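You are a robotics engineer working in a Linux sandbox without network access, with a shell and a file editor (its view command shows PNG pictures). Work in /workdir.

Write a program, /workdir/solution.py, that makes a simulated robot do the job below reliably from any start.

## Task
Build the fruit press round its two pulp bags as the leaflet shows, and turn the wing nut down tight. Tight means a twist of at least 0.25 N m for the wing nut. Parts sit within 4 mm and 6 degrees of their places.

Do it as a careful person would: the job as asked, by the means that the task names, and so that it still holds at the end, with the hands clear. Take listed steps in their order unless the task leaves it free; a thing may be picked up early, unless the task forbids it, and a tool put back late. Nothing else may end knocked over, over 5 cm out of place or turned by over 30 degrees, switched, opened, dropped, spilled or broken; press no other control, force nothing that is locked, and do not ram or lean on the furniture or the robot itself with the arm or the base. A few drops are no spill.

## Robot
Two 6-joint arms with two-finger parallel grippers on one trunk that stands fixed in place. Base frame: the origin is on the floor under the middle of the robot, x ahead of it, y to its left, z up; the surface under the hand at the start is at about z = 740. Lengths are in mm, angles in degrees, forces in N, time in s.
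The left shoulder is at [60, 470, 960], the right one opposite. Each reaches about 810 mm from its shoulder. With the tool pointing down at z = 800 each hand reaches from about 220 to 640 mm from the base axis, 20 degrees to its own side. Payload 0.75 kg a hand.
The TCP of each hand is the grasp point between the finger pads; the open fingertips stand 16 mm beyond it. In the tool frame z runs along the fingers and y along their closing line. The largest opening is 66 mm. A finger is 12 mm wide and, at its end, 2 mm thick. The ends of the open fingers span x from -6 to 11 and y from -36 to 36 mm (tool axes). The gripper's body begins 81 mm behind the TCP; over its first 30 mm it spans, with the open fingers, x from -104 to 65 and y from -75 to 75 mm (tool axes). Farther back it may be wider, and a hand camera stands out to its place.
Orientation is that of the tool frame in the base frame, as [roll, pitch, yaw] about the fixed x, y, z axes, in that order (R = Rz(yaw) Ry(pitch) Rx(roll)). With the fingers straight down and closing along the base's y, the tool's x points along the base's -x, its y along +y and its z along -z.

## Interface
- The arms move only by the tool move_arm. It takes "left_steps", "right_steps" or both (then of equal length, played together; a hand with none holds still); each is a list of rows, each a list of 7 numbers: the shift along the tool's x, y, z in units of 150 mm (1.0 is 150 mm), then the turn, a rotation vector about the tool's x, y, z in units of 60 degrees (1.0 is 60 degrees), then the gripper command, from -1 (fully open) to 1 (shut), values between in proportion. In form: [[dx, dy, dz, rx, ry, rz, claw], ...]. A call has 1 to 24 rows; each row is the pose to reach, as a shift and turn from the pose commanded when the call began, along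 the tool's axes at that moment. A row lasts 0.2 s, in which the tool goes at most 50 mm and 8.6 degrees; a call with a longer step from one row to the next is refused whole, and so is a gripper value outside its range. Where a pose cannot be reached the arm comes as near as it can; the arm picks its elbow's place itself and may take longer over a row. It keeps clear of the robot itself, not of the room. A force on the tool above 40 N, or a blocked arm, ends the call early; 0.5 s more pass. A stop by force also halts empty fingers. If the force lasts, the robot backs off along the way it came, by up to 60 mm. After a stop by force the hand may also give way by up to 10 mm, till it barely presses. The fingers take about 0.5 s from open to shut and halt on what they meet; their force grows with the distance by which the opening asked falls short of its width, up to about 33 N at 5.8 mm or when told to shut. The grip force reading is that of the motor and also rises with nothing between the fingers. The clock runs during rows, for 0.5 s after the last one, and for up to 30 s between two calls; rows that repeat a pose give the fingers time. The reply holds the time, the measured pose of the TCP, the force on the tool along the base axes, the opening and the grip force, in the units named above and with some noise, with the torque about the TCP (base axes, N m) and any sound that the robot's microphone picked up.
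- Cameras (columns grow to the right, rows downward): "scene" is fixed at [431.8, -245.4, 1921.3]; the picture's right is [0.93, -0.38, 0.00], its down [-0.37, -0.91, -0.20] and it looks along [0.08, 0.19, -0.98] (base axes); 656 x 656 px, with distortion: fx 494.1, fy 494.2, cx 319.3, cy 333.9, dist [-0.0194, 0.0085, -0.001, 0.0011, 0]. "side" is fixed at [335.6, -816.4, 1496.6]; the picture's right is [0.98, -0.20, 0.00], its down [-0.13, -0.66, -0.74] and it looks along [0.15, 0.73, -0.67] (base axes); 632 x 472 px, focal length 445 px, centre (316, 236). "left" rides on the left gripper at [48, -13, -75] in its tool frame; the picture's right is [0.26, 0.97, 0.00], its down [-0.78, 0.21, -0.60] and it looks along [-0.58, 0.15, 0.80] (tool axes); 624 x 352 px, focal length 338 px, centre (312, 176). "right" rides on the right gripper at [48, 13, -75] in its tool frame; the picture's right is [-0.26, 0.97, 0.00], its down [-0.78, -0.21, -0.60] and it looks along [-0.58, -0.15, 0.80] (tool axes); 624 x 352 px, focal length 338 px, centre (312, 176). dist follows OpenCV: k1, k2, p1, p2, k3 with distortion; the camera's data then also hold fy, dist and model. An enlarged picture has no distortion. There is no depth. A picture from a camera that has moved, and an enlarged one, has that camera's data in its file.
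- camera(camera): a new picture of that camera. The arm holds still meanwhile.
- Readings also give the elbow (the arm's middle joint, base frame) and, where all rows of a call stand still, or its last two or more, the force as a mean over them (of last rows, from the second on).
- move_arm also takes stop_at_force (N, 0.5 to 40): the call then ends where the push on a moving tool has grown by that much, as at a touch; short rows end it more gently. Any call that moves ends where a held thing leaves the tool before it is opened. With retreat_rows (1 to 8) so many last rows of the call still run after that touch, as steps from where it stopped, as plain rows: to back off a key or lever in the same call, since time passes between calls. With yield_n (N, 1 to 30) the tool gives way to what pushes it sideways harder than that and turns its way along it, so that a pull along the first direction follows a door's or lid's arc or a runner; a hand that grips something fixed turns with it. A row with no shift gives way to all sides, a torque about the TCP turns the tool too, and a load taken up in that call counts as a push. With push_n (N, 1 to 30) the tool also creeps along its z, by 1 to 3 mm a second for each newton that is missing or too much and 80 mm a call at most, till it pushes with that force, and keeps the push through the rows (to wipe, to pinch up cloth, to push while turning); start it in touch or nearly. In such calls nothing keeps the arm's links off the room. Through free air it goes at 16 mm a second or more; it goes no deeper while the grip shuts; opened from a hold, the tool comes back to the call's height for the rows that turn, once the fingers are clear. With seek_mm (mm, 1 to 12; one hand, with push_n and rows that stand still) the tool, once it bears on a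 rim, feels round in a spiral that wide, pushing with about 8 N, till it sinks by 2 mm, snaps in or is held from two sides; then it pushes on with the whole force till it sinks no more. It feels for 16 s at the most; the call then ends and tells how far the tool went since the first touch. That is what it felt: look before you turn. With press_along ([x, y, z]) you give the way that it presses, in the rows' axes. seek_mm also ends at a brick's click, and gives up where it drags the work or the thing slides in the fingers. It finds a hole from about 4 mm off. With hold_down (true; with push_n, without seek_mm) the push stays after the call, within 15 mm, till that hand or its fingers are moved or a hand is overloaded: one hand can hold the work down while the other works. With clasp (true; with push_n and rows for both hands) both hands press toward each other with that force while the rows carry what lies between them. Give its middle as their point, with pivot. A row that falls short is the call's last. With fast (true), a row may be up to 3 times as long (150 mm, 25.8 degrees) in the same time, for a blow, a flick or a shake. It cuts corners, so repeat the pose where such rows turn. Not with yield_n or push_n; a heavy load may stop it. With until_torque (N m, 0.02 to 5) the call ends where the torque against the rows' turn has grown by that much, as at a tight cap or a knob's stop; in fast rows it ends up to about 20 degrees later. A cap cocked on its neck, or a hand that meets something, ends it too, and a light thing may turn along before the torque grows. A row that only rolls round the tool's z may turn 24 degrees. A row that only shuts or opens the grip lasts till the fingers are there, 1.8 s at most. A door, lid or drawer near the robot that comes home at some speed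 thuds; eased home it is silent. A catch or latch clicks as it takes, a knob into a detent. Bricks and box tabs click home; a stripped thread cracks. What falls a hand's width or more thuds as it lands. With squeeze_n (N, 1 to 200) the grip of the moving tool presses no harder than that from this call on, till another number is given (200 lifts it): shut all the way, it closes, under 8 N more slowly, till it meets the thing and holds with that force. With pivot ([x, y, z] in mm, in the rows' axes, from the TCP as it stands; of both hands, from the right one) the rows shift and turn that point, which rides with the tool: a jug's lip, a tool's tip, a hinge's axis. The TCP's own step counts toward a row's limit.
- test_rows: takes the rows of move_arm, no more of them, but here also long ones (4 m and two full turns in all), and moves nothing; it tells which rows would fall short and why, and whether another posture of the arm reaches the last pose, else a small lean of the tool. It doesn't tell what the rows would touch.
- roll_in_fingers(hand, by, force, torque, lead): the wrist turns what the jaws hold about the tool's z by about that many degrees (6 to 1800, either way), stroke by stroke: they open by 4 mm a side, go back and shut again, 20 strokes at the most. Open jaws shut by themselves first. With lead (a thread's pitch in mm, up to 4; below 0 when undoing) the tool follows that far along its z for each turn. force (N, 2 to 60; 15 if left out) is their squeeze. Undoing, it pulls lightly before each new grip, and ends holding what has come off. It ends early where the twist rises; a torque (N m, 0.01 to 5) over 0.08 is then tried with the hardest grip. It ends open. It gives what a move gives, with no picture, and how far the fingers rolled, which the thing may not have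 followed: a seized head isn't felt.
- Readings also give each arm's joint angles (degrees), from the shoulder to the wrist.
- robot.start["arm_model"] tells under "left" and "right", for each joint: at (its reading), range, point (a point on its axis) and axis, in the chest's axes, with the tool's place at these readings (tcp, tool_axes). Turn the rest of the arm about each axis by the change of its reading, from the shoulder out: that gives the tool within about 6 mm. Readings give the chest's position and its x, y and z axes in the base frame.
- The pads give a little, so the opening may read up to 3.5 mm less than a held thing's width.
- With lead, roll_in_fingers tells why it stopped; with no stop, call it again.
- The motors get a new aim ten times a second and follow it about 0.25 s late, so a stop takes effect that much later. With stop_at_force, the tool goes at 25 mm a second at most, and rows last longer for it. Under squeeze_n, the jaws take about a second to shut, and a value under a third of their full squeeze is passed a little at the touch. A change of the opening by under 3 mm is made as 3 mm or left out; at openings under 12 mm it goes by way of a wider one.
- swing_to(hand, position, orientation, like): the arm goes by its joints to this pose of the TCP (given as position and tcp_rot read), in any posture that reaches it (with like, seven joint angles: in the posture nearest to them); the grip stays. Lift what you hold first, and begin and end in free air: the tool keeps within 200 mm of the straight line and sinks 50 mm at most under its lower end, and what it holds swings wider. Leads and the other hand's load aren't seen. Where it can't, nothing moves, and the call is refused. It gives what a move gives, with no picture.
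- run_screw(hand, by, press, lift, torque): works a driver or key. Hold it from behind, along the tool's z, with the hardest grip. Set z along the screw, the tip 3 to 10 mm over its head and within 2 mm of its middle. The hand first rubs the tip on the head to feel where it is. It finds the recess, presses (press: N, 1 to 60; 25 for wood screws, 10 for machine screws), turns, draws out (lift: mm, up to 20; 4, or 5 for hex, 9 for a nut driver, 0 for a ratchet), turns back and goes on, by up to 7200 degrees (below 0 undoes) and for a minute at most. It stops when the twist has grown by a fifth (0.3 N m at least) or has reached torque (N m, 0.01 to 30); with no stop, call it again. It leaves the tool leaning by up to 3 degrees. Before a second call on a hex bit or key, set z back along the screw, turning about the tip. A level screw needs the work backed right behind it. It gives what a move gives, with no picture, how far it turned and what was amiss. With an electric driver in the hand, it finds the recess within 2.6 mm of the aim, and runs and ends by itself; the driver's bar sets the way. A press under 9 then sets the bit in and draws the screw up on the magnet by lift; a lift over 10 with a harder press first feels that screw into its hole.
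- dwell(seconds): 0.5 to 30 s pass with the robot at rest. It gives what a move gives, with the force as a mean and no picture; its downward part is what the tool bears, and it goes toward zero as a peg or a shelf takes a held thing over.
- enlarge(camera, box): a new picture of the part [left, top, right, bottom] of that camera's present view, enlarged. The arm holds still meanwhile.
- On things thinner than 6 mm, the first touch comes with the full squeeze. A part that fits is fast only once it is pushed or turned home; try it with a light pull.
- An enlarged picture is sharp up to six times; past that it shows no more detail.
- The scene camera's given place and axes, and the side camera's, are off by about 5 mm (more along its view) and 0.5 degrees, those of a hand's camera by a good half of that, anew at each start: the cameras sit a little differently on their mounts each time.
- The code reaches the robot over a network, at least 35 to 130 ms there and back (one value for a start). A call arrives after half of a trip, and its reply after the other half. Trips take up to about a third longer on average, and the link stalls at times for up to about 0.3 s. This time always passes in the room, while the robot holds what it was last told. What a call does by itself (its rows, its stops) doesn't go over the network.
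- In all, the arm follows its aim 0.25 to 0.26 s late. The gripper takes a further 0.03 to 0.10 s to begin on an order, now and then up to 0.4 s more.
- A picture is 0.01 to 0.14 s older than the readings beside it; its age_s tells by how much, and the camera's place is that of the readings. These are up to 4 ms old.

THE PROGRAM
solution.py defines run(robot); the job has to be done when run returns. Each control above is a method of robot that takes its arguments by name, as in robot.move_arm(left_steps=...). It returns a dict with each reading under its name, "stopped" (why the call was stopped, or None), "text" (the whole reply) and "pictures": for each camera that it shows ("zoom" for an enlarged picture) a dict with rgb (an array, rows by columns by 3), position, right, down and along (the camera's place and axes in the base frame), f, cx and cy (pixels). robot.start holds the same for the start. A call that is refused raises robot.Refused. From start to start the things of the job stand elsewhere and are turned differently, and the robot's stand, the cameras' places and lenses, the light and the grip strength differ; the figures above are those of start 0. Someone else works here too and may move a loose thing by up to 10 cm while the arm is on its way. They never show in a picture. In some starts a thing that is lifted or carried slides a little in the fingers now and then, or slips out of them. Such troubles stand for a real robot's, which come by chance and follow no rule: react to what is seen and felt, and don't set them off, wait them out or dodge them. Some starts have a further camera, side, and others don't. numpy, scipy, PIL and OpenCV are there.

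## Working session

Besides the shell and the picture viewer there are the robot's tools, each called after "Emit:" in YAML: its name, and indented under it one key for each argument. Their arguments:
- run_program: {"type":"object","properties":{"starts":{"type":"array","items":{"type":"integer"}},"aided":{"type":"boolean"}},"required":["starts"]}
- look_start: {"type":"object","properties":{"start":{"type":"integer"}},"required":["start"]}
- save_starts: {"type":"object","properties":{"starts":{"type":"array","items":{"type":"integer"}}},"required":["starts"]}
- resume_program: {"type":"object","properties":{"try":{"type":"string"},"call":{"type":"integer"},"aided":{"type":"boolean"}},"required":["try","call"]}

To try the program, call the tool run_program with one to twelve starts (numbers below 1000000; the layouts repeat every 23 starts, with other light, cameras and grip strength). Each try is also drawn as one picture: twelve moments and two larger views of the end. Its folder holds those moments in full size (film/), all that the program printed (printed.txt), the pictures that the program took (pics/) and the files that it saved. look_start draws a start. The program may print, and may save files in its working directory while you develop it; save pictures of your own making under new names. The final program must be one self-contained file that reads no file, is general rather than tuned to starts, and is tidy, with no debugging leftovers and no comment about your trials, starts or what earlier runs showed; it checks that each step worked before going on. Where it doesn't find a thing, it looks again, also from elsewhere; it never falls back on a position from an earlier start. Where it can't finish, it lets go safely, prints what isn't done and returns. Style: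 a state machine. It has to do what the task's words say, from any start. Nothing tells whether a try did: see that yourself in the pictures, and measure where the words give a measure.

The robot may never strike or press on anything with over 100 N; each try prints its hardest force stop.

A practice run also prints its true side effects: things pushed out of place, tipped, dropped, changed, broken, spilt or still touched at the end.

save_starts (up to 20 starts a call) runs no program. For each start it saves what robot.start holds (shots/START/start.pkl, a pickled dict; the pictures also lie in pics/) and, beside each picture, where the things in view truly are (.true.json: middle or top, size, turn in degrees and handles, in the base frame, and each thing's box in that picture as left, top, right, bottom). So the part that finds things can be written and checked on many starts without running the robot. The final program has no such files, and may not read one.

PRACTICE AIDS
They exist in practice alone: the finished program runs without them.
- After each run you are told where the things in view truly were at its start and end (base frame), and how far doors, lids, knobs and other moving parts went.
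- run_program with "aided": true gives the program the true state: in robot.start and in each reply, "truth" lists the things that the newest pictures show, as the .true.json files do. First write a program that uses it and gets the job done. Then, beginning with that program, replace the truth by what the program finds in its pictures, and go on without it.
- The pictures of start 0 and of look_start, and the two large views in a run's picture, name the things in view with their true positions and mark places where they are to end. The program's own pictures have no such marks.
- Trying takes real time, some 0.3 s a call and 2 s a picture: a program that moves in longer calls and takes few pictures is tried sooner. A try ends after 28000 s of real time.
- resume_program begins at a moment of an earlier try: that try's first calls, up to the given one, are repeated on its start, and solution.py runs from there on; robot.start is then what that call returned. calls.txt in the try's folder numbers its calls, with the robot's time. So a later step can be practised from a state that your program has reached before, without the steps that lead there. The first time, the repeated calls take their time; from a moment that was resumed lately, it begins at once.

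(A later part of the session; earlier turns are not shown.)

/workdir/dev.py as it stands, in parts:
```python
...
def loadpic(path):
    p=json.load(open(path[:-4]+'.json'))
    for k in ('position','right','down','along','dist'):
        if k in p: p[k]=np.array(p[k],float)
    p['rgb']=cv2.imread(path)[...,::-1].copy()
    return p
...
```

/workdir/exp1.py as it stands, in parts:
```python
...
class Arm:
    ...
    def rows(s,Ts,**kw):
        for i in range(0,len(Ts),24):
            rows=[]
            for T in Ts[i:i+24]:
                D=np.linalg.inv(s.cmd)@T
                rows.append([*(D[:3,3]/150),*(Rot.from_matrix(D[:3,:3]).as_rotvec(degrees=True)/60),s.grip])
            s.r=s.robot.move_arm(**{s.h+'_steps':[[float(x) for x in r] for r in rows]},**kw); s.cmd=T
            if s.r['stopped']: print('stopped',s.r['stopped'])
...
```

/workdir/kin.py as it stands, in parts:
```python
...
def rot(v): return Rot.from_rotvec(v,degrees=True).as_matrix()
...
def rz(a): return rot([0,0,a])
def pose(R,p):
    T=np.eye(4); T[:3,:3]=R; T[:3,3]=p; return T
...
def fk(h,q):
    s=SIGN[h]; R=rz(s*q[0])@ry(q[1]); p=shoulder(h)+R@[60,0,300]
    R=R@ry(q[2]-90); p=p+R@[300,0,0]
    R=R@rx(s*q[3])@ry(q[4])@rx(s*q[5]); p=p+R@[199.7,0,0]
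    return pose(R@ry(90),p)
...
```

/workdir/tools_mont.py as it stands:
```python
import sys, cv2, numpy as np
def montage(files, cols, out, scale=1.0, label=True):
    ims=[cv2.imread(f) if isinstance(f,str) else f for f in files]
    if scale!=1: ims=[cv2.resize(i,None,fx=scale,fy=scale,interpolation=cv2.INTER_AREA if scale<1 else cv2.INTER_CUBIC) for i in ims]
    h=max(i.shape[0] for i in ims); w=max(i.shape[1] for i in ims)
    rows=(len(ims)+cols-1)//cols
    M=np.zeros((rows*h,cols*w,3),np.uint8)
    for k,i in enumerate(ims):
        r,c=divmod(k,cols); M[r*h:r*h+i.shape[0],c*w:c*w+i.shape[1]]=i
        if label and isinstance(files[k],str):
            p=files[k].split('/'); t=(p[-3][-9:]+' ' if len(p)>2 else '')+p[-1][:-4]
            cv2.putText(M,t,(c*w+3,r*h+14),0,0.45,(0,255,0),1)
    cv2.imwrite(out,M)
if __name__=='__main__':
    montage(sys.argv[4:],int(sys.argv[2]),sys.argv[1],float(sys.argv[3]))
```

View /workdir/tmp/a.png

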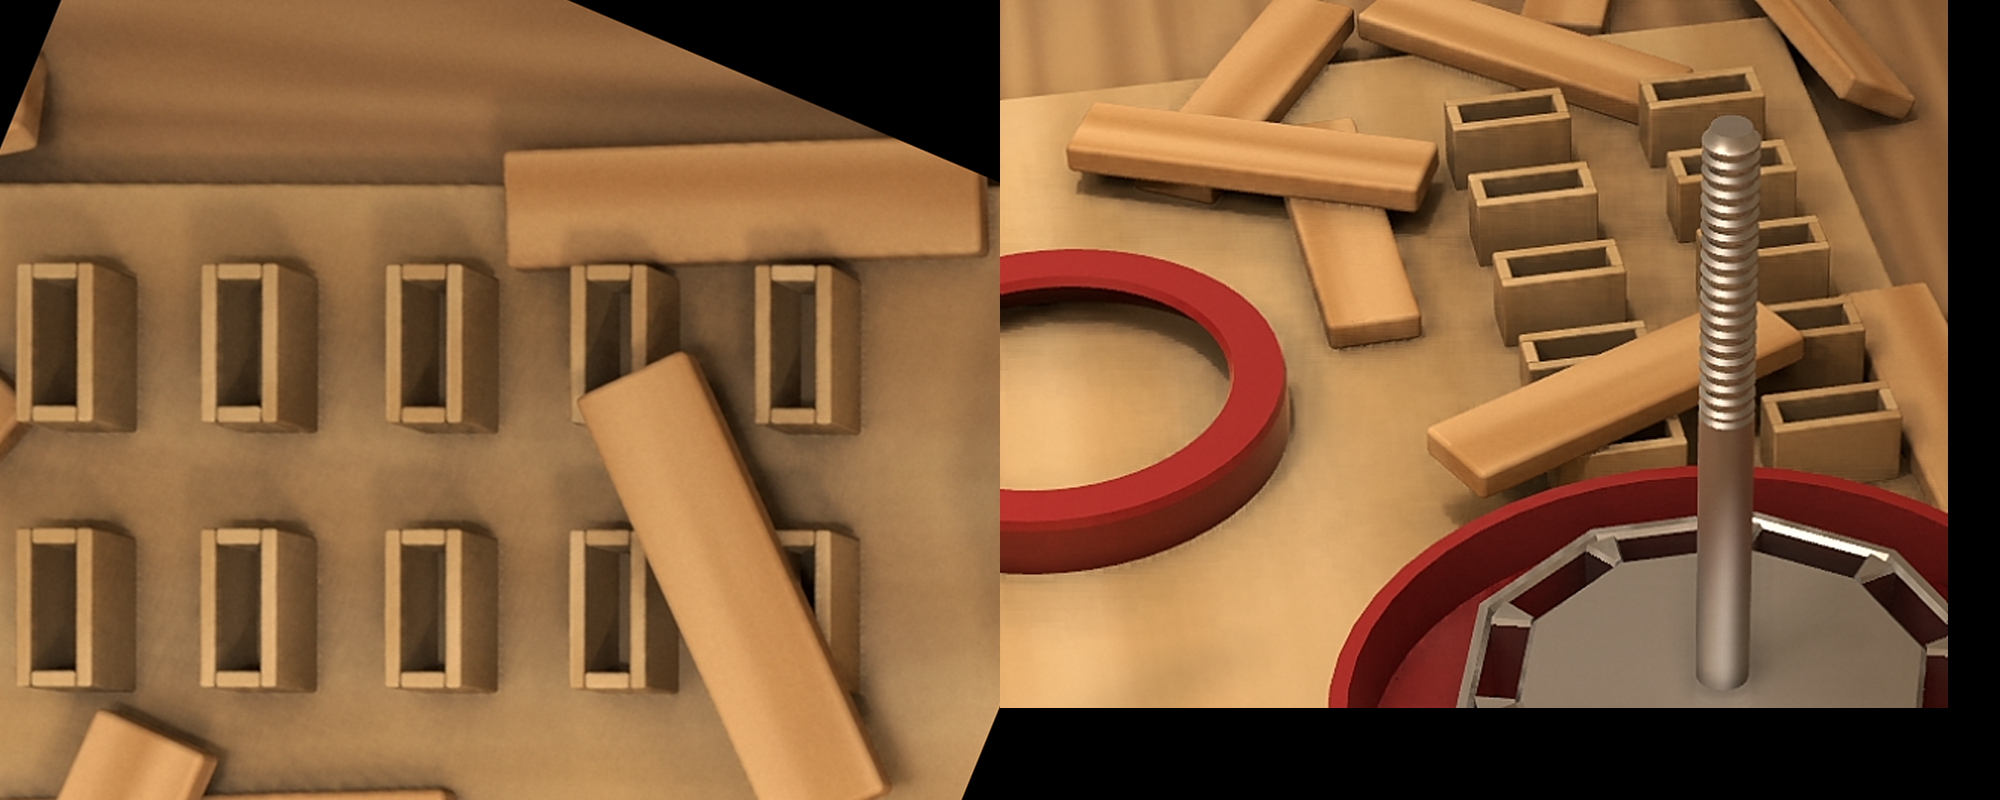

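```bash
cd /workdir; cat > exp_fit.py <<'E'
# dev: bundle-adjust fixed geometry + camera poses
from dev import *
from kin import *
from scipy.optimize import least_squares
import glob, pickle
def camT(p): 
    R=np.c_[p['right'],p['down'],p['along']]; u,_,v=np.linalg.svd(R); return pose(u@v,p['position'])
def feat(rgb):
    g=np.log(cv2.GaussianBlur(rgb.astype(np.float32),(0,0),0.7)+20)
    return g@np.float32([[.33,1.5,0],[.34,-1.5,1],[.33,0,-1]])
def seg(a,b,n,m=0.12):
    t=np.linspace(m,1-m,n)[:,None]; a=np.array(a,float); b=np.array(b,float)
    return a+(b-a)*t, np.tile((b-a)/np.linalg.norm(b-a),(n,1))
def poly(P,z,n):
    L=[seg([*P[i],z],[*P[(i+1)%len(P)],z],n) for i in range(len(P))]
    return np.vstack([l[0] for l in L]),np.vstack([l[1] for l in L])
def deca(a): t=np.radians(np.arange(10)*36); return a/np.cos(np.pi/10)*np.c_[np.cos(t),np.sin(t)]
def circ(r,z,n):
    t=np.arange(n)*2*np.pi/n; return np.c_[r*np.cos(t),r*np.sin(t),np.full(n,z)],np.c_[-np.sin(t),np.cos(t),0*t]
def rect(cx,cy,a,b): return np.array([[cx-a,cy-b],[cx+a,cy-b],[cx+a,cy+b],[cx-a,cy+b]])
G0=dict(a1=67.1,a2=51.8,zt=824,ro=104,ri=99.5,zr=808,rs=7,rx=40,ry=260,oa=19.7,ob=9.6,ia=15.7,ib=5.6,mx0=-215,mx1=115,my=430,ztop=985,rtop=5,zrack=776)
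def model(G,cam):
    L={'deca':poly(deca(G['a1']),G['zt'],8),'deci':poly(deca(G['a2']),G['zt'],6),'ro':circ(G['ro'],G['zr'],80),'ri':circ(G['ri'],G['zr'],60),'top':circ(G['rtop'],G['ztop'],16)}
    d=cam[:2]; D=np.linalg.norm(d); a=np.arctan2(d[1],d[0]); b=np.arccos(G['rs']/D)
    S=[seg([G['rs']*np.cos(a+s*b),G['rs']*np.sin(a+s*b),830],[G['rs']*np.cos(a+s*b),G['rs']*np.sin(a+s*b),975],25,0) for s in (1,-1)]
    L['sp']=(np.vstack([s[0] for s in S]),np.vstack([s[1] for s in S]))
    S=[poly(rect(G['rx']+i,G['ry']+j,G['ia'],G['ib']),776,3) for i in (-33,33) for j in (-92,-46,0,46,92)]
    L['rin']=(np.vstack([s[0] for s in S]),np.vstack([s[1] for s in S]))
    S=[poly(rect(G['rx']+i,G['ry']+j,G['oa'],G['ob']),776,3) for i in (-33,33) for j in (-92,-46,0,46,92)]
    L['rout']=(np.vstack([s[0] for s in S]),np.vstack([s[1] for s in S]))
    L['mat']=poly(np.array([[G['mx0'],-G['my']],[G['mx1'],-G['my']],[G['mx1'],G['my']],[G['mx0'],G['my']]]),752,50)
    return np.vstack([v[0] for v in L.values()]),np.vstack([v[1] for v in L.values()]),np.concatenate([[k]*len(v[0]) for k,v in L.items()])
def pr(v,T,X):
    Y=(X-T[:3,3])@T[:3,:3]; return v['f']*Y[:,:2]/np.maximum(Y[:,2:],1)+[v['cx']-.5,v['cy']-.5]
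def upd(T,x,c=np.array([0,0,820.])):
    R=rot(x[:3]); return pose(R,c-R@c+x[3:])@T
def match(v,T,G,r,keys=None):
    X,t,k=model(G,T[:3,3]); u=pr(v,T,X); d=pr(v,T,X+t)-u; n=np.c_[-d[:,1],d[:,0]]/np.linalg.norm(d,axis=1)[:,None].clip(1e-9)
    H,W=v['F'].shape[:2]; ok=(u[:,0]>r+1)&(u[:,0]<W-r-2)&(u[:,1]>r+1)&(u[:,1]<H-r-2)
    ok[ok]&=v['valid'][u[ok,1].astype(int),u[ok,0].astype(int)]
    if keys: ok&=np.isin(k,keys)
    i=np.nonzero(ok)[0]; s=np.arange(-r-1,r+1.01,.5)
    P=(u[i,None]+n[i,None]*s[None,:,None]).astype(np.float32)
    pf=cv2.remap(v['F'],P[...,0],P[...,1],cv2.INTER_LINEAR); g=np.linalg.norm(pf[:,2:]-pf[:,:-2],axis=2); s=s[1:-1]
    pk=(g[:,1:-1]>=g[:,:-2])&(g[:,1:-1]>g[:,2:]); w=g[:,1:-1]*pk*np.exp(-.5*(s[1:-1]/r)**2*2); j=w.argmax(1)+1; a=np.arange(len(i))
    g0,g1,g2=g[a,j-1],g[a,j],g[a,j+1]; off=s[j]+.25*(g0-g2)/np.minimum(g0-2*g1+g2,-1e-6)
    good=(w.max(1)>0.03)
    return i[good],(u[i]+n[i]*off[:,None])[good],n[i][good],k[i][good]
def res(v,T,G,m): return ((pr(v,T,model(G,T[:3,3])[0][m[0]])-m[1])*m[2]).sum(1)
def fitview(v,G,rs,keys=None):
    for r in rs:
        m=match(v,v['T'],G,r,keys)
        o=least_squares(lambda x:np.r_[res(v,upd(v['T'],x),G,m),x*0.02],np.zeros(6),loss='cauchy',f_scale=max(.4,r/5)); v['T']=upd(v['T'],o.x)
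    v['m']=m; v['rms']=np.median(np.abs(res(v,v['T'],G,m)))
def coarse(v,G):
    X,t,k=model(G,v['T'][:3,3]); F=cv2.GaussianBlur(v['F'],(0,0),1.0); gx=cv2.Sobel(F,cv2.CV_32F,1,0)/8; gy=cv2.Sobel(F,cv2.CV_32F,0,1)/8; best=(-1,)
    sel=np.isin(k,['deca','ro','ri']); X=X[sel]; t=t[sel]; H,W=F.shape[:2]
    for roll in (-6,-3,0,3,6):
      for sc in (-20,-10,0,10,20):
        T=v['T']@pose(rz(roll),[0,0,sc]); u=pr(v,T,X); d=pr(v,T,X+t)-u; n=np.c_[-d[:,1],d[:,0]]/np.linalg.norm(d,axis=1)[:,None]
        S=np.zeros((111,111)); GX=np.pad(gx*v['valid'][...,None],((200,200),(200,200),(0,0))); GY=np.pad(gy*v['valid'][...,None],((200,200),(200,200),(0,0)))
        for (a,b),nn in zip(np.round(u).astype(int)+200,n):
            if 55<a<W+340 and 55<b<H+340: S+=np.minimum(np.linalg.norm(GX[b-55:b+56,a-55:a+56]*nn[0]+GY[b-55:b+56,a-55:a+56]*nn[1],axis=2),.25)
        j=np.unravel_index(S.argmax(),S.shape)
        if S.max()>best[0]: best=(S.max(),T,j[1]-55,j[0]-55)
    _,T,dx,dy=best; u=pr(v,T,X)+[dx,dy]
    o=least_squares(lambda x:np.r_[(pr(v,T@pose(rot(x[:3]),x[3:]),X)-u).ravel(),x[3:]*1],np.zeros(6)); v['T']=T@pose(rot(o.x[:3]),o.x[3:])
def mk(p,hand):
    v=dict(p); v['F']=feat(p['rgb']); v['T0']=camT(p); v['T']=pose(np.eye(3),[-520,20,0])@v['T0']; v['valid']=np.ones(p['rgb'].shape[:2],bool)
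    if hand is not None: v['valid']=hand
    return v
if __name__=='__main__':
    V=[]
    for run in ('005_start0','005_start23'):
        L=pickle.load(open(f'runs/{run}/log.pkl','rb'))
        for h in ('left','right'):
            ims=np.array([l['pic']['rgb'] for l in L if l['h']==h]).astype(np.float32)
            fing=(np.percentile(ims[...,0]-ims[...,2],85,axis=0)<32).astype(np.uint8); fing=cv2.morphologyEx(fing,cv2.MORPH_OPEN,np.ones((3,3)))
            cv2.imwrite(f'tmp/fing_{run}_{h}.png',fing*255)
            valid=cv2.dilate(fing,np.ones((9,9)))==0
            for l in L:
                if l['h']!=h: continue
                v=mk(l['pic'],valid); v.update(h=h,run=run,l=l); coarse(v,G0); fitview(v,G0,[5,4,3],['deca','ro','ri','deci']); fitview(v,G0,[6,4,3,2,2]); V.append(v)
    print(np.round([v['rms'] for v in V],2))
    pickle.dump(V,open('tmp/V.pkl','wb'))
E
time python3 exp_fit.py
```

```text
[0.47 0.44 0.38 0.75 0.63 0.37 0.59 0.33 0.38 0.37 0.68 0.51 0.7  0.42
 0.59 0.49 0.55 0.44 0.47 0.49 0.42 0.44 0.38 0.59 0.41 0.41 0.5  0.43
 0.46 0.4  0.58 0.61 0.46 0.34 0.46 0.5  0.36 0.51 0.43 0.39 0.53 0.61
 0.53 0.47 0.39 0.42 0.57 0.47 0.5  0.4  0.61 0.43 0.4  0.44 0.51 0.59
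 0.55 0.41 0.55 0.49 0.62 0.37 0.48 0.48 0.47 0.39 0.33 0.61 0.31 0.34
 0.68 0.69 0.45 0.5  0.55 0.55 0.61 0.57 0.4  0.55 0.54 0.54 0.65 0.58
 0.76 0.56 0.74 0.53]
real	5m12.121s
user	5m9.891s
sys	0m2.151s
```

```bash
cd /workdir; cat > exp_ba.py <<'E'
from exp_fit import *
V=pickle.load(open('tmp/V.pkl','rb')); G=dict(G0); keys=[k for k in G if k!='zrack']
for it in range(5):
    Ms=[]; A=np.zeros((len(keys),)*2); b=np.zeros(len(keys)); keep=[]
    for v in V:
        m=v['m']=match(v,v['T'],G,[4,3,2,2,2][it]); X=model(G,v['T'][:3,3])[0][m[0]]
        f=lambda T,X:((pr(v,T,X)-m[1])*m[2]).sum(1)
        r=f(v['T'],X); w=1/(1+(r/.5)**2)
        Jc=np.array([(f(upd(v['T'],e*.01),X)-r)/.01 for e in np.eye(6)]).T
        if 'dG' not in v or it==0:
            X0=model(G,v['T'][:3,3])[0]; v['dG']=np.array([(model({**G,k:G[k]+.1},v['T'][:3,3])[0]-X0) for k in keys],np.float32)
        Jg=np.array([(f(v['T'],X+d[m[0]])-r)/.1 for d in v['dG']]).T
        Hc=np.linalg.inv(Jc.T@(Jc*w[:,None])+np.eye(6)*1e-3); B=Jg.T@(Jc*w[:,None])
        A+=Jg.T@(Jg*w[:,None])-B@Hc@B.T; b+=Jg.T@(w*r)-B@Hc@(Jc.T@(w*r)); keep.append((Hc,B,Jc.T@(w*r))); v['rms']=np.median(np.abs(r))
    dg=-np.linalg.solve(A+np.eye(len(keys))*1e-2,b)*1.5
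    for k,d in zip(keys,dg): G[k]+=d
    for v,(Hc,B,g) in zip(V,keep): v['T']=upd(v['T'],-Hc@(g+B.T@dg))
    print({k:round(float(x),1) for k,x in G.items()},np.median([v['rms'] for v in V]).round(3))
for v in V: v.pop('dG')
pickle.dump((V,G),open('tmp/V2.pkl','wb'))
ims=[]
for v in V[3::15]:
    im=cv2.resize(v['rgb'][...,::-1],None,fx=1.5,fy=1.5,interpolation=cv2.INTER_CUBIC)
    for u in pr(v,v['T'],model(G,v['T'][:3,3])[0]):
        if np.abs(u).max()<2000: cv2.circle(im,tuple(((u+.5)*1.5).astype(int)),1,(0,255,0),-1)
    ims.append(im)
montage(ims[:4],2,'tmp/a.png')
E
time python3 exp_ba.py
```

```text
{'a1': 67.2, 'a2': 52.2, 'zt': 822.8, 'ro': 104.1, 'ri': 99.3, 'zr': 808.0, 'rs': 6.9, 'rx': 39.3, 'ry': 259.6, 'oa': 19.7, 'ob': 9.5, 'ia': 15.5, 'ib': 5.4, 'mx0': -214.9, 'mx1': 114.8, 'my': 429.5, 'ztop': 984.2, 'rtop': 5.1, 'zrack': 776.0} 0.655
{'a1': 67.3, 'a2': 52.3, 'zt': 822.0, 'ro': 104.0, 'ri': 99.1, 'zr': 807.9, 'rs': 6.8, 'rx': 38.9, 'ry': 259.2, 'oa': 19.7, 'ob': 9.5, 'ia': 15.4, 'ib': 5.2, 'mx0': -214.7, 'mx1': 114.6, 'my': 429.0, 'ztop': 983.4, 'rtop': 5.2, 'zrack': 776.0} 0.55
{'a1': 67.4, 'a2': 52.4, 'zt': 821.4, 'ro': 103.8, 'ri': 98.9, 'zr': 807.8, 'rs': 6.8, 'rx': 38.5, 'ry': 258.8, 'oa': 19.8, 'ob': 9.7, 'ia': 15.4, 'ib': 5.1, 'mx0': -214.5, 'mx1': 114.4, 'my': 428.9, 'ztop': 982.8, 'rtop': 5.2, 'zrack': 776.0} 0.464
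{'a1': 67.5, 'a2': 52.5, 'zt': 820.9, 'ro': 103.7, 'ri': 98.7, 'zr': 808.0, 'rs': 6.8, 'rx': 38.3, 'ry': 258.6, 'oa': 19.8, 'ob': 9.7, 'ia': 15.3, 'ib': 5.1, 'mx0': -214.4, 'mx1': 114.3, 'my': 429.0, 'ztop': 982.4, 'rtop': 5.2, 'zrack': 776.0} 0.446
{'a1': 67.7, 'a2': 52.6, 'zt': 820.4, 'ro': 103.5, 'ri': 98.6, 'zr': 808.3, 'rs': 6.8, 'rx': 38.2, 'ry': 258.5, 'oa': 19.9, 'ob': 9.8, 'ia': 15.3, 'ib': 5.1, 'mx0': -214.5, 'mx1': 114.4, 'my': 429.0, 'ztop': 982.2, 'rtop': 5.3, 'zrack': 776.0} 0.427
real	0m8.256s
user	0m7.193s
sys	0m1.180s
```

View /workdir/tmp/a.png

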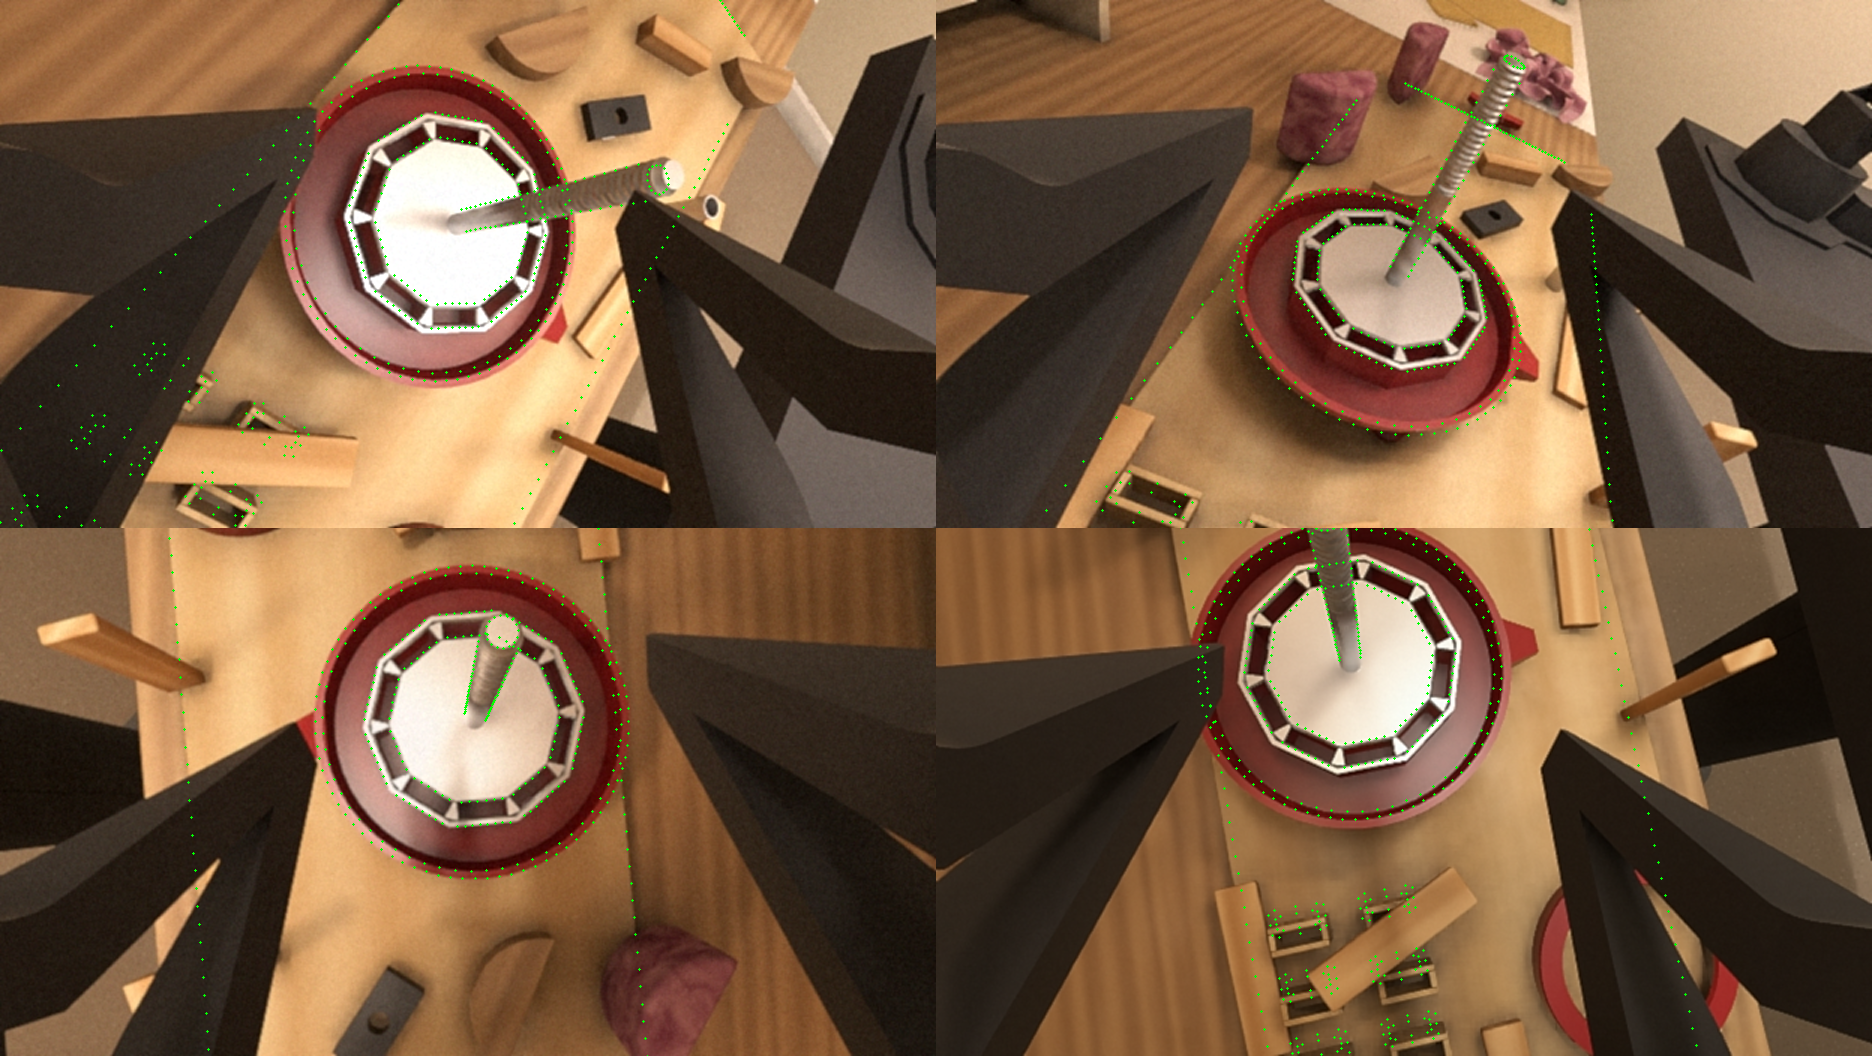

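```bash
cd /workdir; cat > exp_ba2.py <<'E'
from exp_fit import *
# manual triangulation with camera corrected on truth corners
P='runs/005_start0/pics/'
ims=[]
for run in ('005_start0','005_start23'):
    for n in ('003','009'):
        ims.append(cv2.imread(f'runs/{run}/pics/{n}_zoom.png'))
G=dict(G0); G.update(zt=821,a2=52,ro=104,ri=99.5,zr=808,ry=264)
cams=[]
for run in ('005_start0','005_start23'):
    for ids in (range(3,9),range(9,13)):
        vs=[mk(loadpic(f'runs/{run}/pics/{n:03d}_zoom.png'),None) for n in ids]
        cams.append(vs)
def allres(vs,T,G): return np.concatenate([res(v,T,G,v['m']) for v in vs])
def safe(v,T,G,r,keys):
    try: return match(v,T,G,r,keys)
    except cv2.error: return np.zeros(0,int),np.zeros((0,2)),np.zeros((0,2)),np.zeros(0,str)
Ts=[]
for vs in cams:
    v=vs[0]; T=v['T']; 
    # centre on steel floor
    rgb=v['rgb'].astype(int); m=((rgb[...,1]>0.72*rgb[...,0])&(rgb[...,2]>0.62*rgb[...,0])&(rgb[...,0]>70)).astype(np.uint8)
    m=cv2.morphologyEx(m,cv2.MORPH_OPEN,np.ones((61,61))); ys,xs=np.nonzero(m); c=onz(v,xs.mean(),ys.mean(),821); print(c)
    T=pose(np.eye(3),[-c[0],-c[1],0])@v['T0']
    for r,keys in ((12,['deca','ro']),(8,['deca','ro']),(14,['deca','ro','mat','rin']),(8,None),(5,None)):
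        for v in vs: v['m']=safe(v,T,G,r,keys)
        o=least_squares(lambda x:np.r_[allres(vs,upd(T,x),G),x*[3,3,3,.1,.1,.3]],np.zeros(6),loss='cauchy',f_scale=r/4); T=upd(T,o.x)
    Ts.append(T)
keys=[k for k in G if k!='zrack']
for r in (12,8,6,4,3):
    for vs,T in zip(cams,Ts):
        for v in vs: v['m']=safe(v,T,G,r,None)
    def f(x):
        g={**G,**{k:G[k]+d for k,d in zip(keys,x[24:])}}; out=[x*.05]
        for i,(vs,T) in enumerate(zip(cams,Ts)):
            U=upd(T,x[6*i:6*i+6]); X=model(g,U[:3,3])[0]
            out+=[((pr(v,U,X[v['m'][0]])-v['m'][1])*v['m'][2]).sum(1) for v in vs]
        return np.concatenate(out)
    o=least_squares(f,np.zeros(24+len(keys)),loss='cauchy',f_scale=r/4,max_nfev=8)
    G={**G,**{k:G[k]+d for k,d in zip(keys,o.x[24:])}}; Ts=[upd(T,o.x[6*i:6*i+6]) for i,T in enumerate(Ts)]
    print({k:round(float(x),1) for k,x in G.items()},np.median(np.abs(o.fun)).round(2))
ims=[]
for vs,T in zip(cams,Ts):
    D=vs[0]['T0']@np.linalg.inv(T); print(Rot.from_matrix(D[:3,:3]).as_rotvec(degrees=True).round(2),(vs[0]['T0'][:3,3]-T[:3,3]).round(1),(D@[0,0,800,1]).round(1))
    for v in vs[:2]:
        im=v['rgb'][...,::-1].copy()
        for u in pr(v,T,model(G,T[:3,3])[0]):
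            if np.abs(u).max()<2000: cv2.circle(im,tuple((u+.5).astype(int)),1,(0,255,0),-1)
        ims.append(im)
montage(ims[:6],3,'tmp/a.png')
pickle.dump((G,Ts),open('tmp/G.pkl','wb'))
E
time python3 exp_ba2.py
```

```text
Traceback (most recent call last):
  File "/workdir/exp_ba2.py", line 12, in <module>
    vs=[mk(loadpic(f'runs/{run}/pics/{n:03d}_zoom.png'),None) for n in ids]
           ~~~~~~~^^^^^^^^^^^^^^^^^^^^^^^^^^^^^^^^^^^^^
  File "/workdir/dev.py", line 19, in loadpic
    p=json.load(open(path[:-4]+'.json'))
                ~~~~^^^^^^^^^^^^^^^^^^^
FileNotFoundError: [Errno 2] No such file or directory: 'runs/005_start23/pics/011_zoom.json'

real	0m1.026s
user	0m1.084s
sys	0m0.112s
```

View /workdir/tmp/a.png

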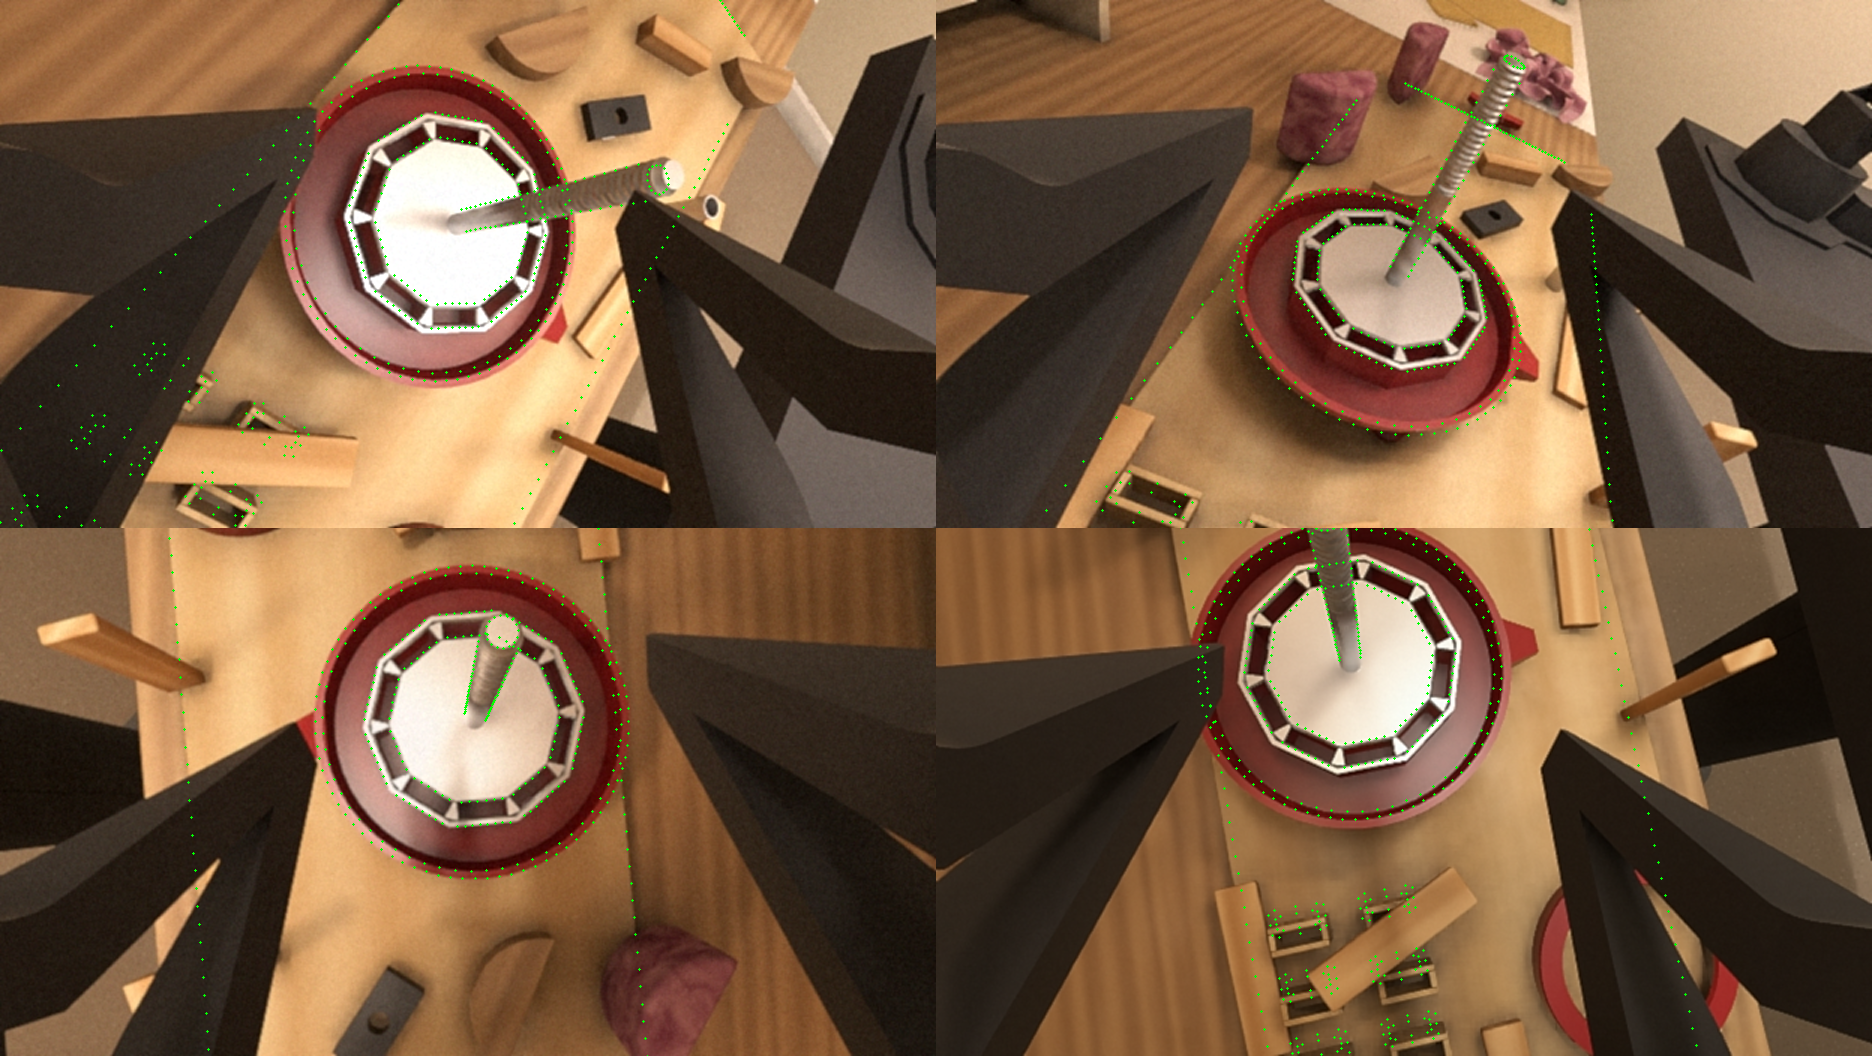

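```bash
cd /workdir; ls runs/005_start23/pics | head -30 | tr '\n' ' '; sed -i "s#for n in ids\]#for n in ids if glob.glob(f'runs/{run}/pics/{n:03d}_zoom.json')]#" exp_ba2.py; time python3 exp_ba2.py
```

```text
000_left.json 000_left.png 000_right.json 000_right.png 000_scene.json 000_scene.png 000_side.json 000_side.png 003_zoom.json 003_zoom.png 004_zoom.json 004_zoom.png 005_zoom.json 005_zoom.png 006_zoom.json 006_zoom.png 007_zoom.json 007_zoom.png 008_zoom.json 008_zoom.png 009_zoom.json 009_zoom.png 010_zoom.json 010_zoom.png 012_zoom.json 012_zoom.png 013_zoom.json 013_zoom.png 016_left.json 016_left.png [520.57021211 -27.40667959 821.        ]
[522.8427982  -24.47321509 821.        ]
[519.46696778 -29.06683066 821.        ]
[516.48338775 -15.1196865  821.        ]
{'a1': 67.5, 'a2': 52.6, 'zt': 818.8, 'ro': 103.7, 'ri': 98.9, 'zr': 809.2, 'rs': 7.0, 'rx': 38.3, 'ry': 260.3, 'oa': 19.2, 'ob': 7.6, 'ia': 16.1, 'ib': 7.3, 'mx0': -215.2, 'mx1': 115.0, 'my': 429.2, 'ztop': 981.9, 'rtop': 5.8, 'zrack': 776.0} 0.89
{'a1': 67.7, 'a2': 52.8, 'zt': 818.5, 'ro': 104.0, 'ri': 98.8, 'zr': 809.2, 'rs': 7.0, 'rx': 38.1, 'ry': 259.5, 'oa': 19.6, 'ob': 7.5, 'ia': 15.8, 'ib': 7.5, 'mx0': -215.2, 'mx1': 114.7, 'my': 428.9, 'ztop': 981.7, 'rtop': 6.0, 'zrack': 776.0} 0.54
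{'a1': 67.7, 'a2': 52.9, 'zt': 818.7, 'ro': 104.0, 'ri': 98.8, 'zr': 809.2, 'rs': 7.0, 'rx': 38.1, 'ry': 259.6, 'oa': 19.7, 'ob': 7.5, 'ia': 15.8, 'ib': 7.5, 'mx0': -215.1, 'mx1': 114.7, 'my': 429.2, 'ztop': 981.8, 'rtop': 6.1, 'zrack': 776.0} 0.49
{'a1': 67.7, 'a2': 52.9, 'zt': 818.7, 'ro': 104.0, 'ri': 98.8, 'zr': 809.3, 'rs': 7.0, 'rx': 38.1, 'ry': 259.7, 'oa': 19.7, 'ob': 7.5, 'ia': 15.9, 'ib': 7.5, 'mx0': -215.1, 'mx1': 114.8, 'my': 429.1, 'ztop': 982.0, 'rtop': 6.1, 'zrack': 776.0} 0.44
{'a1': 67.8, 'a2': 52.9, 'zt': 819.0, 'ro': 104.0, 'ri': 98.9, 'zr': 809.4, 'rs': 7.0, 'rx': 38.2, 'ry': 259.9, 'oa': 19.7, 'ob': 7.5, 'ia': 15.9, 'ib': 7.5, 'mx0': -215.3, 'mx1': 114.8, 'my': 429.3, 'ztop': 982.1, 'rtop': 5.9, 'zrack': 776.0} 0.4
[-0.71  0.15 -0.27] [523.9 -10.5   3.8] [522.  -24.9 800.7   1. ]
[ 0.33 -0.34  0.01] [521.3 -22.1  -6.3] [525.3 -18.  799.4   1. ]
[ 0.19 -0.24 -0.14] [519.8 -24.8 -15. ] [525.1 -21.7 786.8   1. ]
[ 0.88 -2.29  8.48] [555.7  31.6 -20.9] [509.7  -6.  773.8   1. ]
real	0m48.053s
user	0m51.621s
sys	0m0.160s
```

```bash
cd /workdir; cat > exp_arm.py <<'E'
from exp_fit import *
V,_=pickle.load(open('tmp/V2.pkl','rb'))
G=dict(a1=67.8,a2=52.8,zt=819,ro=104,ri=99,zr=809.5,rs=7,rx=38,ry=260,oa=19.7,ob=9.7,ia=15.7,ib=5.7,mx0=-215,mx1=115,my=430,ztop=982,rtop=5.3,zrack=776)
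def meas(r,h): return pose(Rot.from_euler('xyz',r[h+'_tcp_rot'],degrees=True).as_matrix(),r[h+'_position'])
def torque(h,q):
    m=lambda q:np.array([0,0,1.])@(fk(h,q)@[-20,0,-100,1])[:3]*0.9+ (fk(h,q)@[0,0,-199.7,1])[2]*0.6+0.9*(300*np.cos(np.radians(q[1]))-60*np.sin(np.radians(q[1])))
    return np.array([-(m(q+e*.01)-m(q))/np.radians(.01) for e in np.eye(6)])*9.81e-3
def lg(D): return np.r_[Rot.from_matrix(D[:3,:3]).as_rotvec(degrees=True),D[:3,3]]
KIT=pose(np.eye(3),[-525,20,0])
for v in V:
    v['q']=np.delete(v['l']['r'][v['h']+'_joint angles'],2); v['tau']=torque(v['h'],v['q']); v['mount']=np.linalg.inv(fk(v['h'],v['q']))@v['T0']
def pred(v,x):
    q=v['q']+x[:6]+x[6:12]*v['tau']
    return pose(rot(x[18:21]),x[21:24])@KIT@fk(v['h'],q)@v['mount']@pose(rot(x[12:15]),x[15:18])
SIG=np.r_[[3]*6,[1]*6,[.4]*3,[3]*3,[.01]*3,[.1]*3]
def fitarm(vs):
    f=lambda x:np.r_[np.concatenate([lg(np.linalg.inv(pred(v,x))@v['T'])*[3,3,3,1,1,1] for v in vs]),x/SIG]
    o=least_squares(f,np.zeros(24),loss='soft_l1',f_scale=1.5,max_nfev=15); return o.x,o.fun[:-24].reshape(-1,6)/[3,3,3,1,1,1]
if __name__=='__main__':
  np.set_printoptions(precision=2,suppress=True,linewidth=200)
  for v in V: fitview(v,G,[8,5,3])
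  for run in ('005_start0','005_start23'):
    for h in ('left','right'):
        vs=[v for v in V if v['run']==run and v['h']==h]
        for it in range(2):
            x,r=fitarm(vs)
            for v in vs:
                a=v['rms'],v['T'],v['m']; v['T']=pred(v,x); fitview(v,G,[7,5,3,2])
                if a[0]<v['rms']*.9 and it: v['rms'],v['T'],v['m']=a
        x,r=fitarm(vs)
        print(run,h,'off',x[:6],'flex',x[6:12],'mount',x[12:18]); print(' med abs res',np.median(np.abs(r),0),'max',np.abs(r).max(0),'px',np.median([v['rms'] for v in vs]))
        raw=np.array([lg(np.linalg.inv(KIT@v['T0'])@v['T']) for v in vs]); print(' raw mean',raw.mean(0),'std',raw.std(0))
  pickle.dump((V,G),open('tmp/V3.pkl','wb'))
E
time python3 exp_arm.py
```

```text
005_start0 left off [-0.39  0.05 -0.26  0.25  1.42  8.85] flex [-0.   -0.02 -0.04  0.1   0.59  0.38] mount [ 0.18  0.25 -0.   -2.78  1.53 -2.85]
 med abs res [0.23 0.18 0.16 1.24 0.99 0.59] max [0.59 0.68 0.7  4.19 3.75 3.21] px 0.4288265751418723
 raw mean [  0.53   6.43  -6.82 -15.73   5.7   -4.6 ] std [0.7  0.43 0.31 3.5  5.36 2.97]
005_start0 right off [ 0.12  0.52 -0.47 -1.01 -0.11 -0.15] flex [-0.   -0.02 -0.06 -0.31  0.34  1.41] mount [-0.03 -0.1  -0.07 -0.43  0.26  4.85]
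 med abs res [0.16 0.14 0.16 0.71 0.68 0.39] max [0.7  0.42 0.43 2.25 2.94 1.13] px 0.49211109725149715
 raw mean [-0.33  0.18 -0.76 -0.43 -0.28  5.24] std [0.49 0.64 0.3  2.95 2.55 0.79]
005_start23 left off [-0.4   0.1  -0.78  0.3   1.46  8.86] flex [-0.   -0.01  0.02  0.06  0.53  0.59] mount [-0.1   0.15 -0.01  1.7  -1.26  1.63]
 med abs res [0.28 0.15 0.14 0.75 1.08 0.36] max [0.82 0.49 0.35 3.95 4.72 1.79] px 0.37890502730565884
 raw mean [  0.26   6.37  -6.85 -11.17   2.01   0.17] std [0.71 0.36 0.25 3.56 5.35 2.59]
005_start23 right off [ 0.02  0.43 -0.47 -0.98 -0.2  -0.01] flex [-0.   -0.02 -0.02 -0.35  0.19  1.  ] mount [-0.01 -0.28 -0.19 -1.19  2.93 -5.05]
 med abs res [0.19 0.08 0.1  0.39 0.64 0.2 ] max [0.49 0.3  0.4  1.48 2.16 0.6 ] px 0.2504893367184823
 raw mean [-0.33 -0.1  -0.65 -1.02  2.82 -4.34] std [0.45 0.63 0.32 2.53 1.96 0.84]
real	2m11.010s
user	2m10.498s
sys	0m0.684s
```

```bash
cd /workdir; cat > exp_arm2.py <<'E'
from exp_fit import *
import exp_arm
from exp_arm import lg,KIT
np.set_printoptions(precision=2,suppress=True,linewidth=200)
V,G=pickle.load(open('tmp/V3.pkl','rb'))
ex=lambda x:pose(rot(x[:3]),x[3:])
for run in ('005_start0','005_start23'):
  for h in ('left','right'):
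    vs=[v for v in V if v['run']==run and v['h']==h]; qp=np.array([0,-40,116,0,104,0.]); rows=[]
    x0=np.zeros(6); x0[5]=8.85*(h=='left')
    for v in vs:
        X=model(G,v['T'][:3,3])[0][v['m'][0]]; m=v['m']; f=lambda T:((pr(v,T,X)-m[1])*m[2]).sum(1); r=f(v['T']); w=1/(1+(r/.5)**2)
        J=np.array([(f(v['T']@ex(e*.01))-r)/.01 for e in np.eye(6)]).T; Hm=J.T@(J*w[:,None])/(.5**2*12); L=np.linalg.cholesky(Hm).T
        P=lambda d:KIT@fk(h,v['q']+x0+d)@v['mount']; T0=P(np.zeros(6)); Ti=np.linalg.inv(T0)
        Jq=np.array([lg(Ti@P(e*.01))/.01 for e in np.eye(6)]).T; Jb=np.array([lg(Ti@ex(e*.01)@T0)/.01 for e in np.eye(6)]).T
        d=np.sign(v['l']['q']-qp); qp=v['l']['q']; err=v['q']-v['l']['q']
        rows.append(dict(L=L,y=lg(Ti@v['T']),off=Jq,mount=np.eye(6),flex=Jq*v['tau'],back=Jq*d,tsign=Jq*np.tanh(v['tau']/.1),base=Jb,gain=Jq*(v['q']-[40,20,80,30,60,50])/100,err=Jq*err,X=np.linalg.inv(v['T'])@[0,0,819,1]))
    print(run,h)
    for terms in (['off','mount'],['off','mount','flex'],['off','mount','tsign'],['off','mount','back'],['off','mount','base'],['off','mount','gain'],['off','mount','flex','back']):
        sg=np.concatenate([dict(off=[3]*6,mount=[.3]*3+[3]*3,flex=[1]*6,back=[.5]*6,tsign=[.5]*6,base=[.3]*3+[3]*3,gain=[1]*6)[t] for t in terms])
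        A=np.array([r['L']@np.hstack([r[t] for t in terms]) for r in rows]); y=np.array([r['L']@r['y'] for r in rows]); w=np.ones(len(rows))
        for _ in range(8):
            x=np.linalg.lstsq(np.vstack([(A*w[:,None,None]).reshape(-1,len(sg)),np.diag(1/sg)]),np.r_[(y*w[:,None]).ravel(),0*sg],rcond=None)[0]
            e=np.linalg.norm(A@x-y,axis=1); w=1/np.sqrt(1+(e/np.median(e))**2)
        E=[r['y']-np.hstack([r[t] for t in terms])@x for r in rows]; ep=np.array([e_[3:]+np.cross(np.radians(e_[:3]),r['X'][:3]) for e_,r in zip(E,rows)])
        print('  ',terms[2:],'chi',np.median(e).round(1),'mm',np.sqrt((ep**2).mean(0)),x[12:])
E
time python3 exp_arm2.py
```

```text
005_start0 left
   [] chi 8.0 mm [1.91 0.74 1.11] []
   ['flex'] chi 7.4 mm [1.74 0.66 1.06] [-0.   -0.08  0.15 -0.15 -0.32  0.82]
   ['tsign'] chi 7.5 mm [1.94 0.71 1.2 ] [-0.    0.   -0.02 -0.1  -0.14  0.13]
   ['back'] chi 6.5 mm [1.99 0.75 1.1 ] [ 0.01 -0.01  0.02 -0.02 -0.05 -0.04]
   ['base'] chi 3.5 mm [1.56 0.58 0.97] [ 0.34  0.43 -0.22 -0.71  3.51 -1.21]
   ['gain'] chi 5.9 mm [1.72 0.66 0.96] [-0.49  0.3   0.64  0.08  0.08 -0.27]
   ['flex', 'back'] chi 6.8 mm [1.74 0.64 1.01] [-0.   -0.08  0.14 -0.25 -0.25  1.21  0.    0.03  0.02 -0.05 -0.   -0.03]
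005_start0 right
   [] chi 6.0 mm [0.62 0.59 0.64] []
   ['flex'] chi 5.1 mm [0.47 0.48 0.75] [-0.   -0.05  0.04 -0.38 -0.13  0.4 ]
   ['tsign'] chi 5.6 mm [0.59 0.6  0.65] [-0.    0.   -0.01 -0.15 -0.    0.1 ]
   ['back'] chi 5.3 mm [0.55 0.52 0.66] [ 0.01 -0.04  0.   -0.02  0.01 -0.02]
   ['base'] chi 2.6 mm [0.3  0.22 0.52] [-0.35 -0.05  0.44  1.98 -3.48  1.29]
   ['gain'] chi 5.1 mm [0.5  0.43 0.8 ] [-0.35 -0.46  0.21  0.27  0.29  0.04]
   ['flex', 'back'] chi 4.9 mm [0.41 0.49 0.79] [-0.   -0.06  0.05 -0.41 -0.15  0.4  -0.01 -0.01 -0.01 -0.05  0.    0.01]
005_start23 left
   [] chi 8.2 mm [0.95 0.59 0.71] []
   ['flex'] chi 7.0 mm [0.75 0.53 1.04] [-0.   -0.08  0.14 -0.19 -0.2   0.06]
   ['tsign'] chi 8.4 mm [0.94 0.57 0.79] [ 0.    0.   -0.01 -0.1  -0.09  0.07]
   ['back'] chi 7.9 mm [0.95 0.61 0.73] [ 0.02 -0.01  0.01  0.01 -0.04 -0.04]
   ['base'] chi 3.0 mm [0.77 0.49 0.59] [ 0.36  0.51 -0.16 -1.76  3.94 -2.73]
   ['gain'] chi 5.4 mm [0.74 0.47 0.57] [-0.22  0.31  0.57  0.12 -0.   -0.24]
   ['flex', 'back'] chi 6.7 mm [0.76 0.53 1.01] [-0.   -0.08  0.15 -0.19 -0.14  0.36  0.01  0.02  0.02 -0.02  0.01 -0.04]
005_start23 right
   [] chi 5.8 mm [0.6  0.52 0.49] []
   ['flex'] chi 4.3 mm [0.35 0.49 0.55] [-0.   -0.05  0.09 -0.37 -0.19  0.53]
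   ['tsign'] chi 5.0 mm [0.56 0.58 0.49] [-0.    0.   -0.01 -0.15 -0.02  0.14]
   ['back'] chi 5.6 mm [0.52 0.5  0.39] [ 0.01 -0.03  0.01 -0.02  0.   -0.02]
   ['base'] chi 1.6 mm [0.15 0.21 0.28] [-0.24 -0.19  0.45  4.04 -1.7   2.84]
   ['gain'] chi 4.3 mm [0.43 0.37 0.51] [-0.31 -0.23  0.33  0.29  0.33  0.01]
   ['flex', 'back'] chi 4.3 mm [0.33 0.49 0.53] [-0.   -0.05  0.11 -0.38 -0.17  0.66 -0.01 -0.    0.01 -0.03  0.01  0.01]
real	0m1.785s
user	0m1.236s
sys	0m0.627s
```

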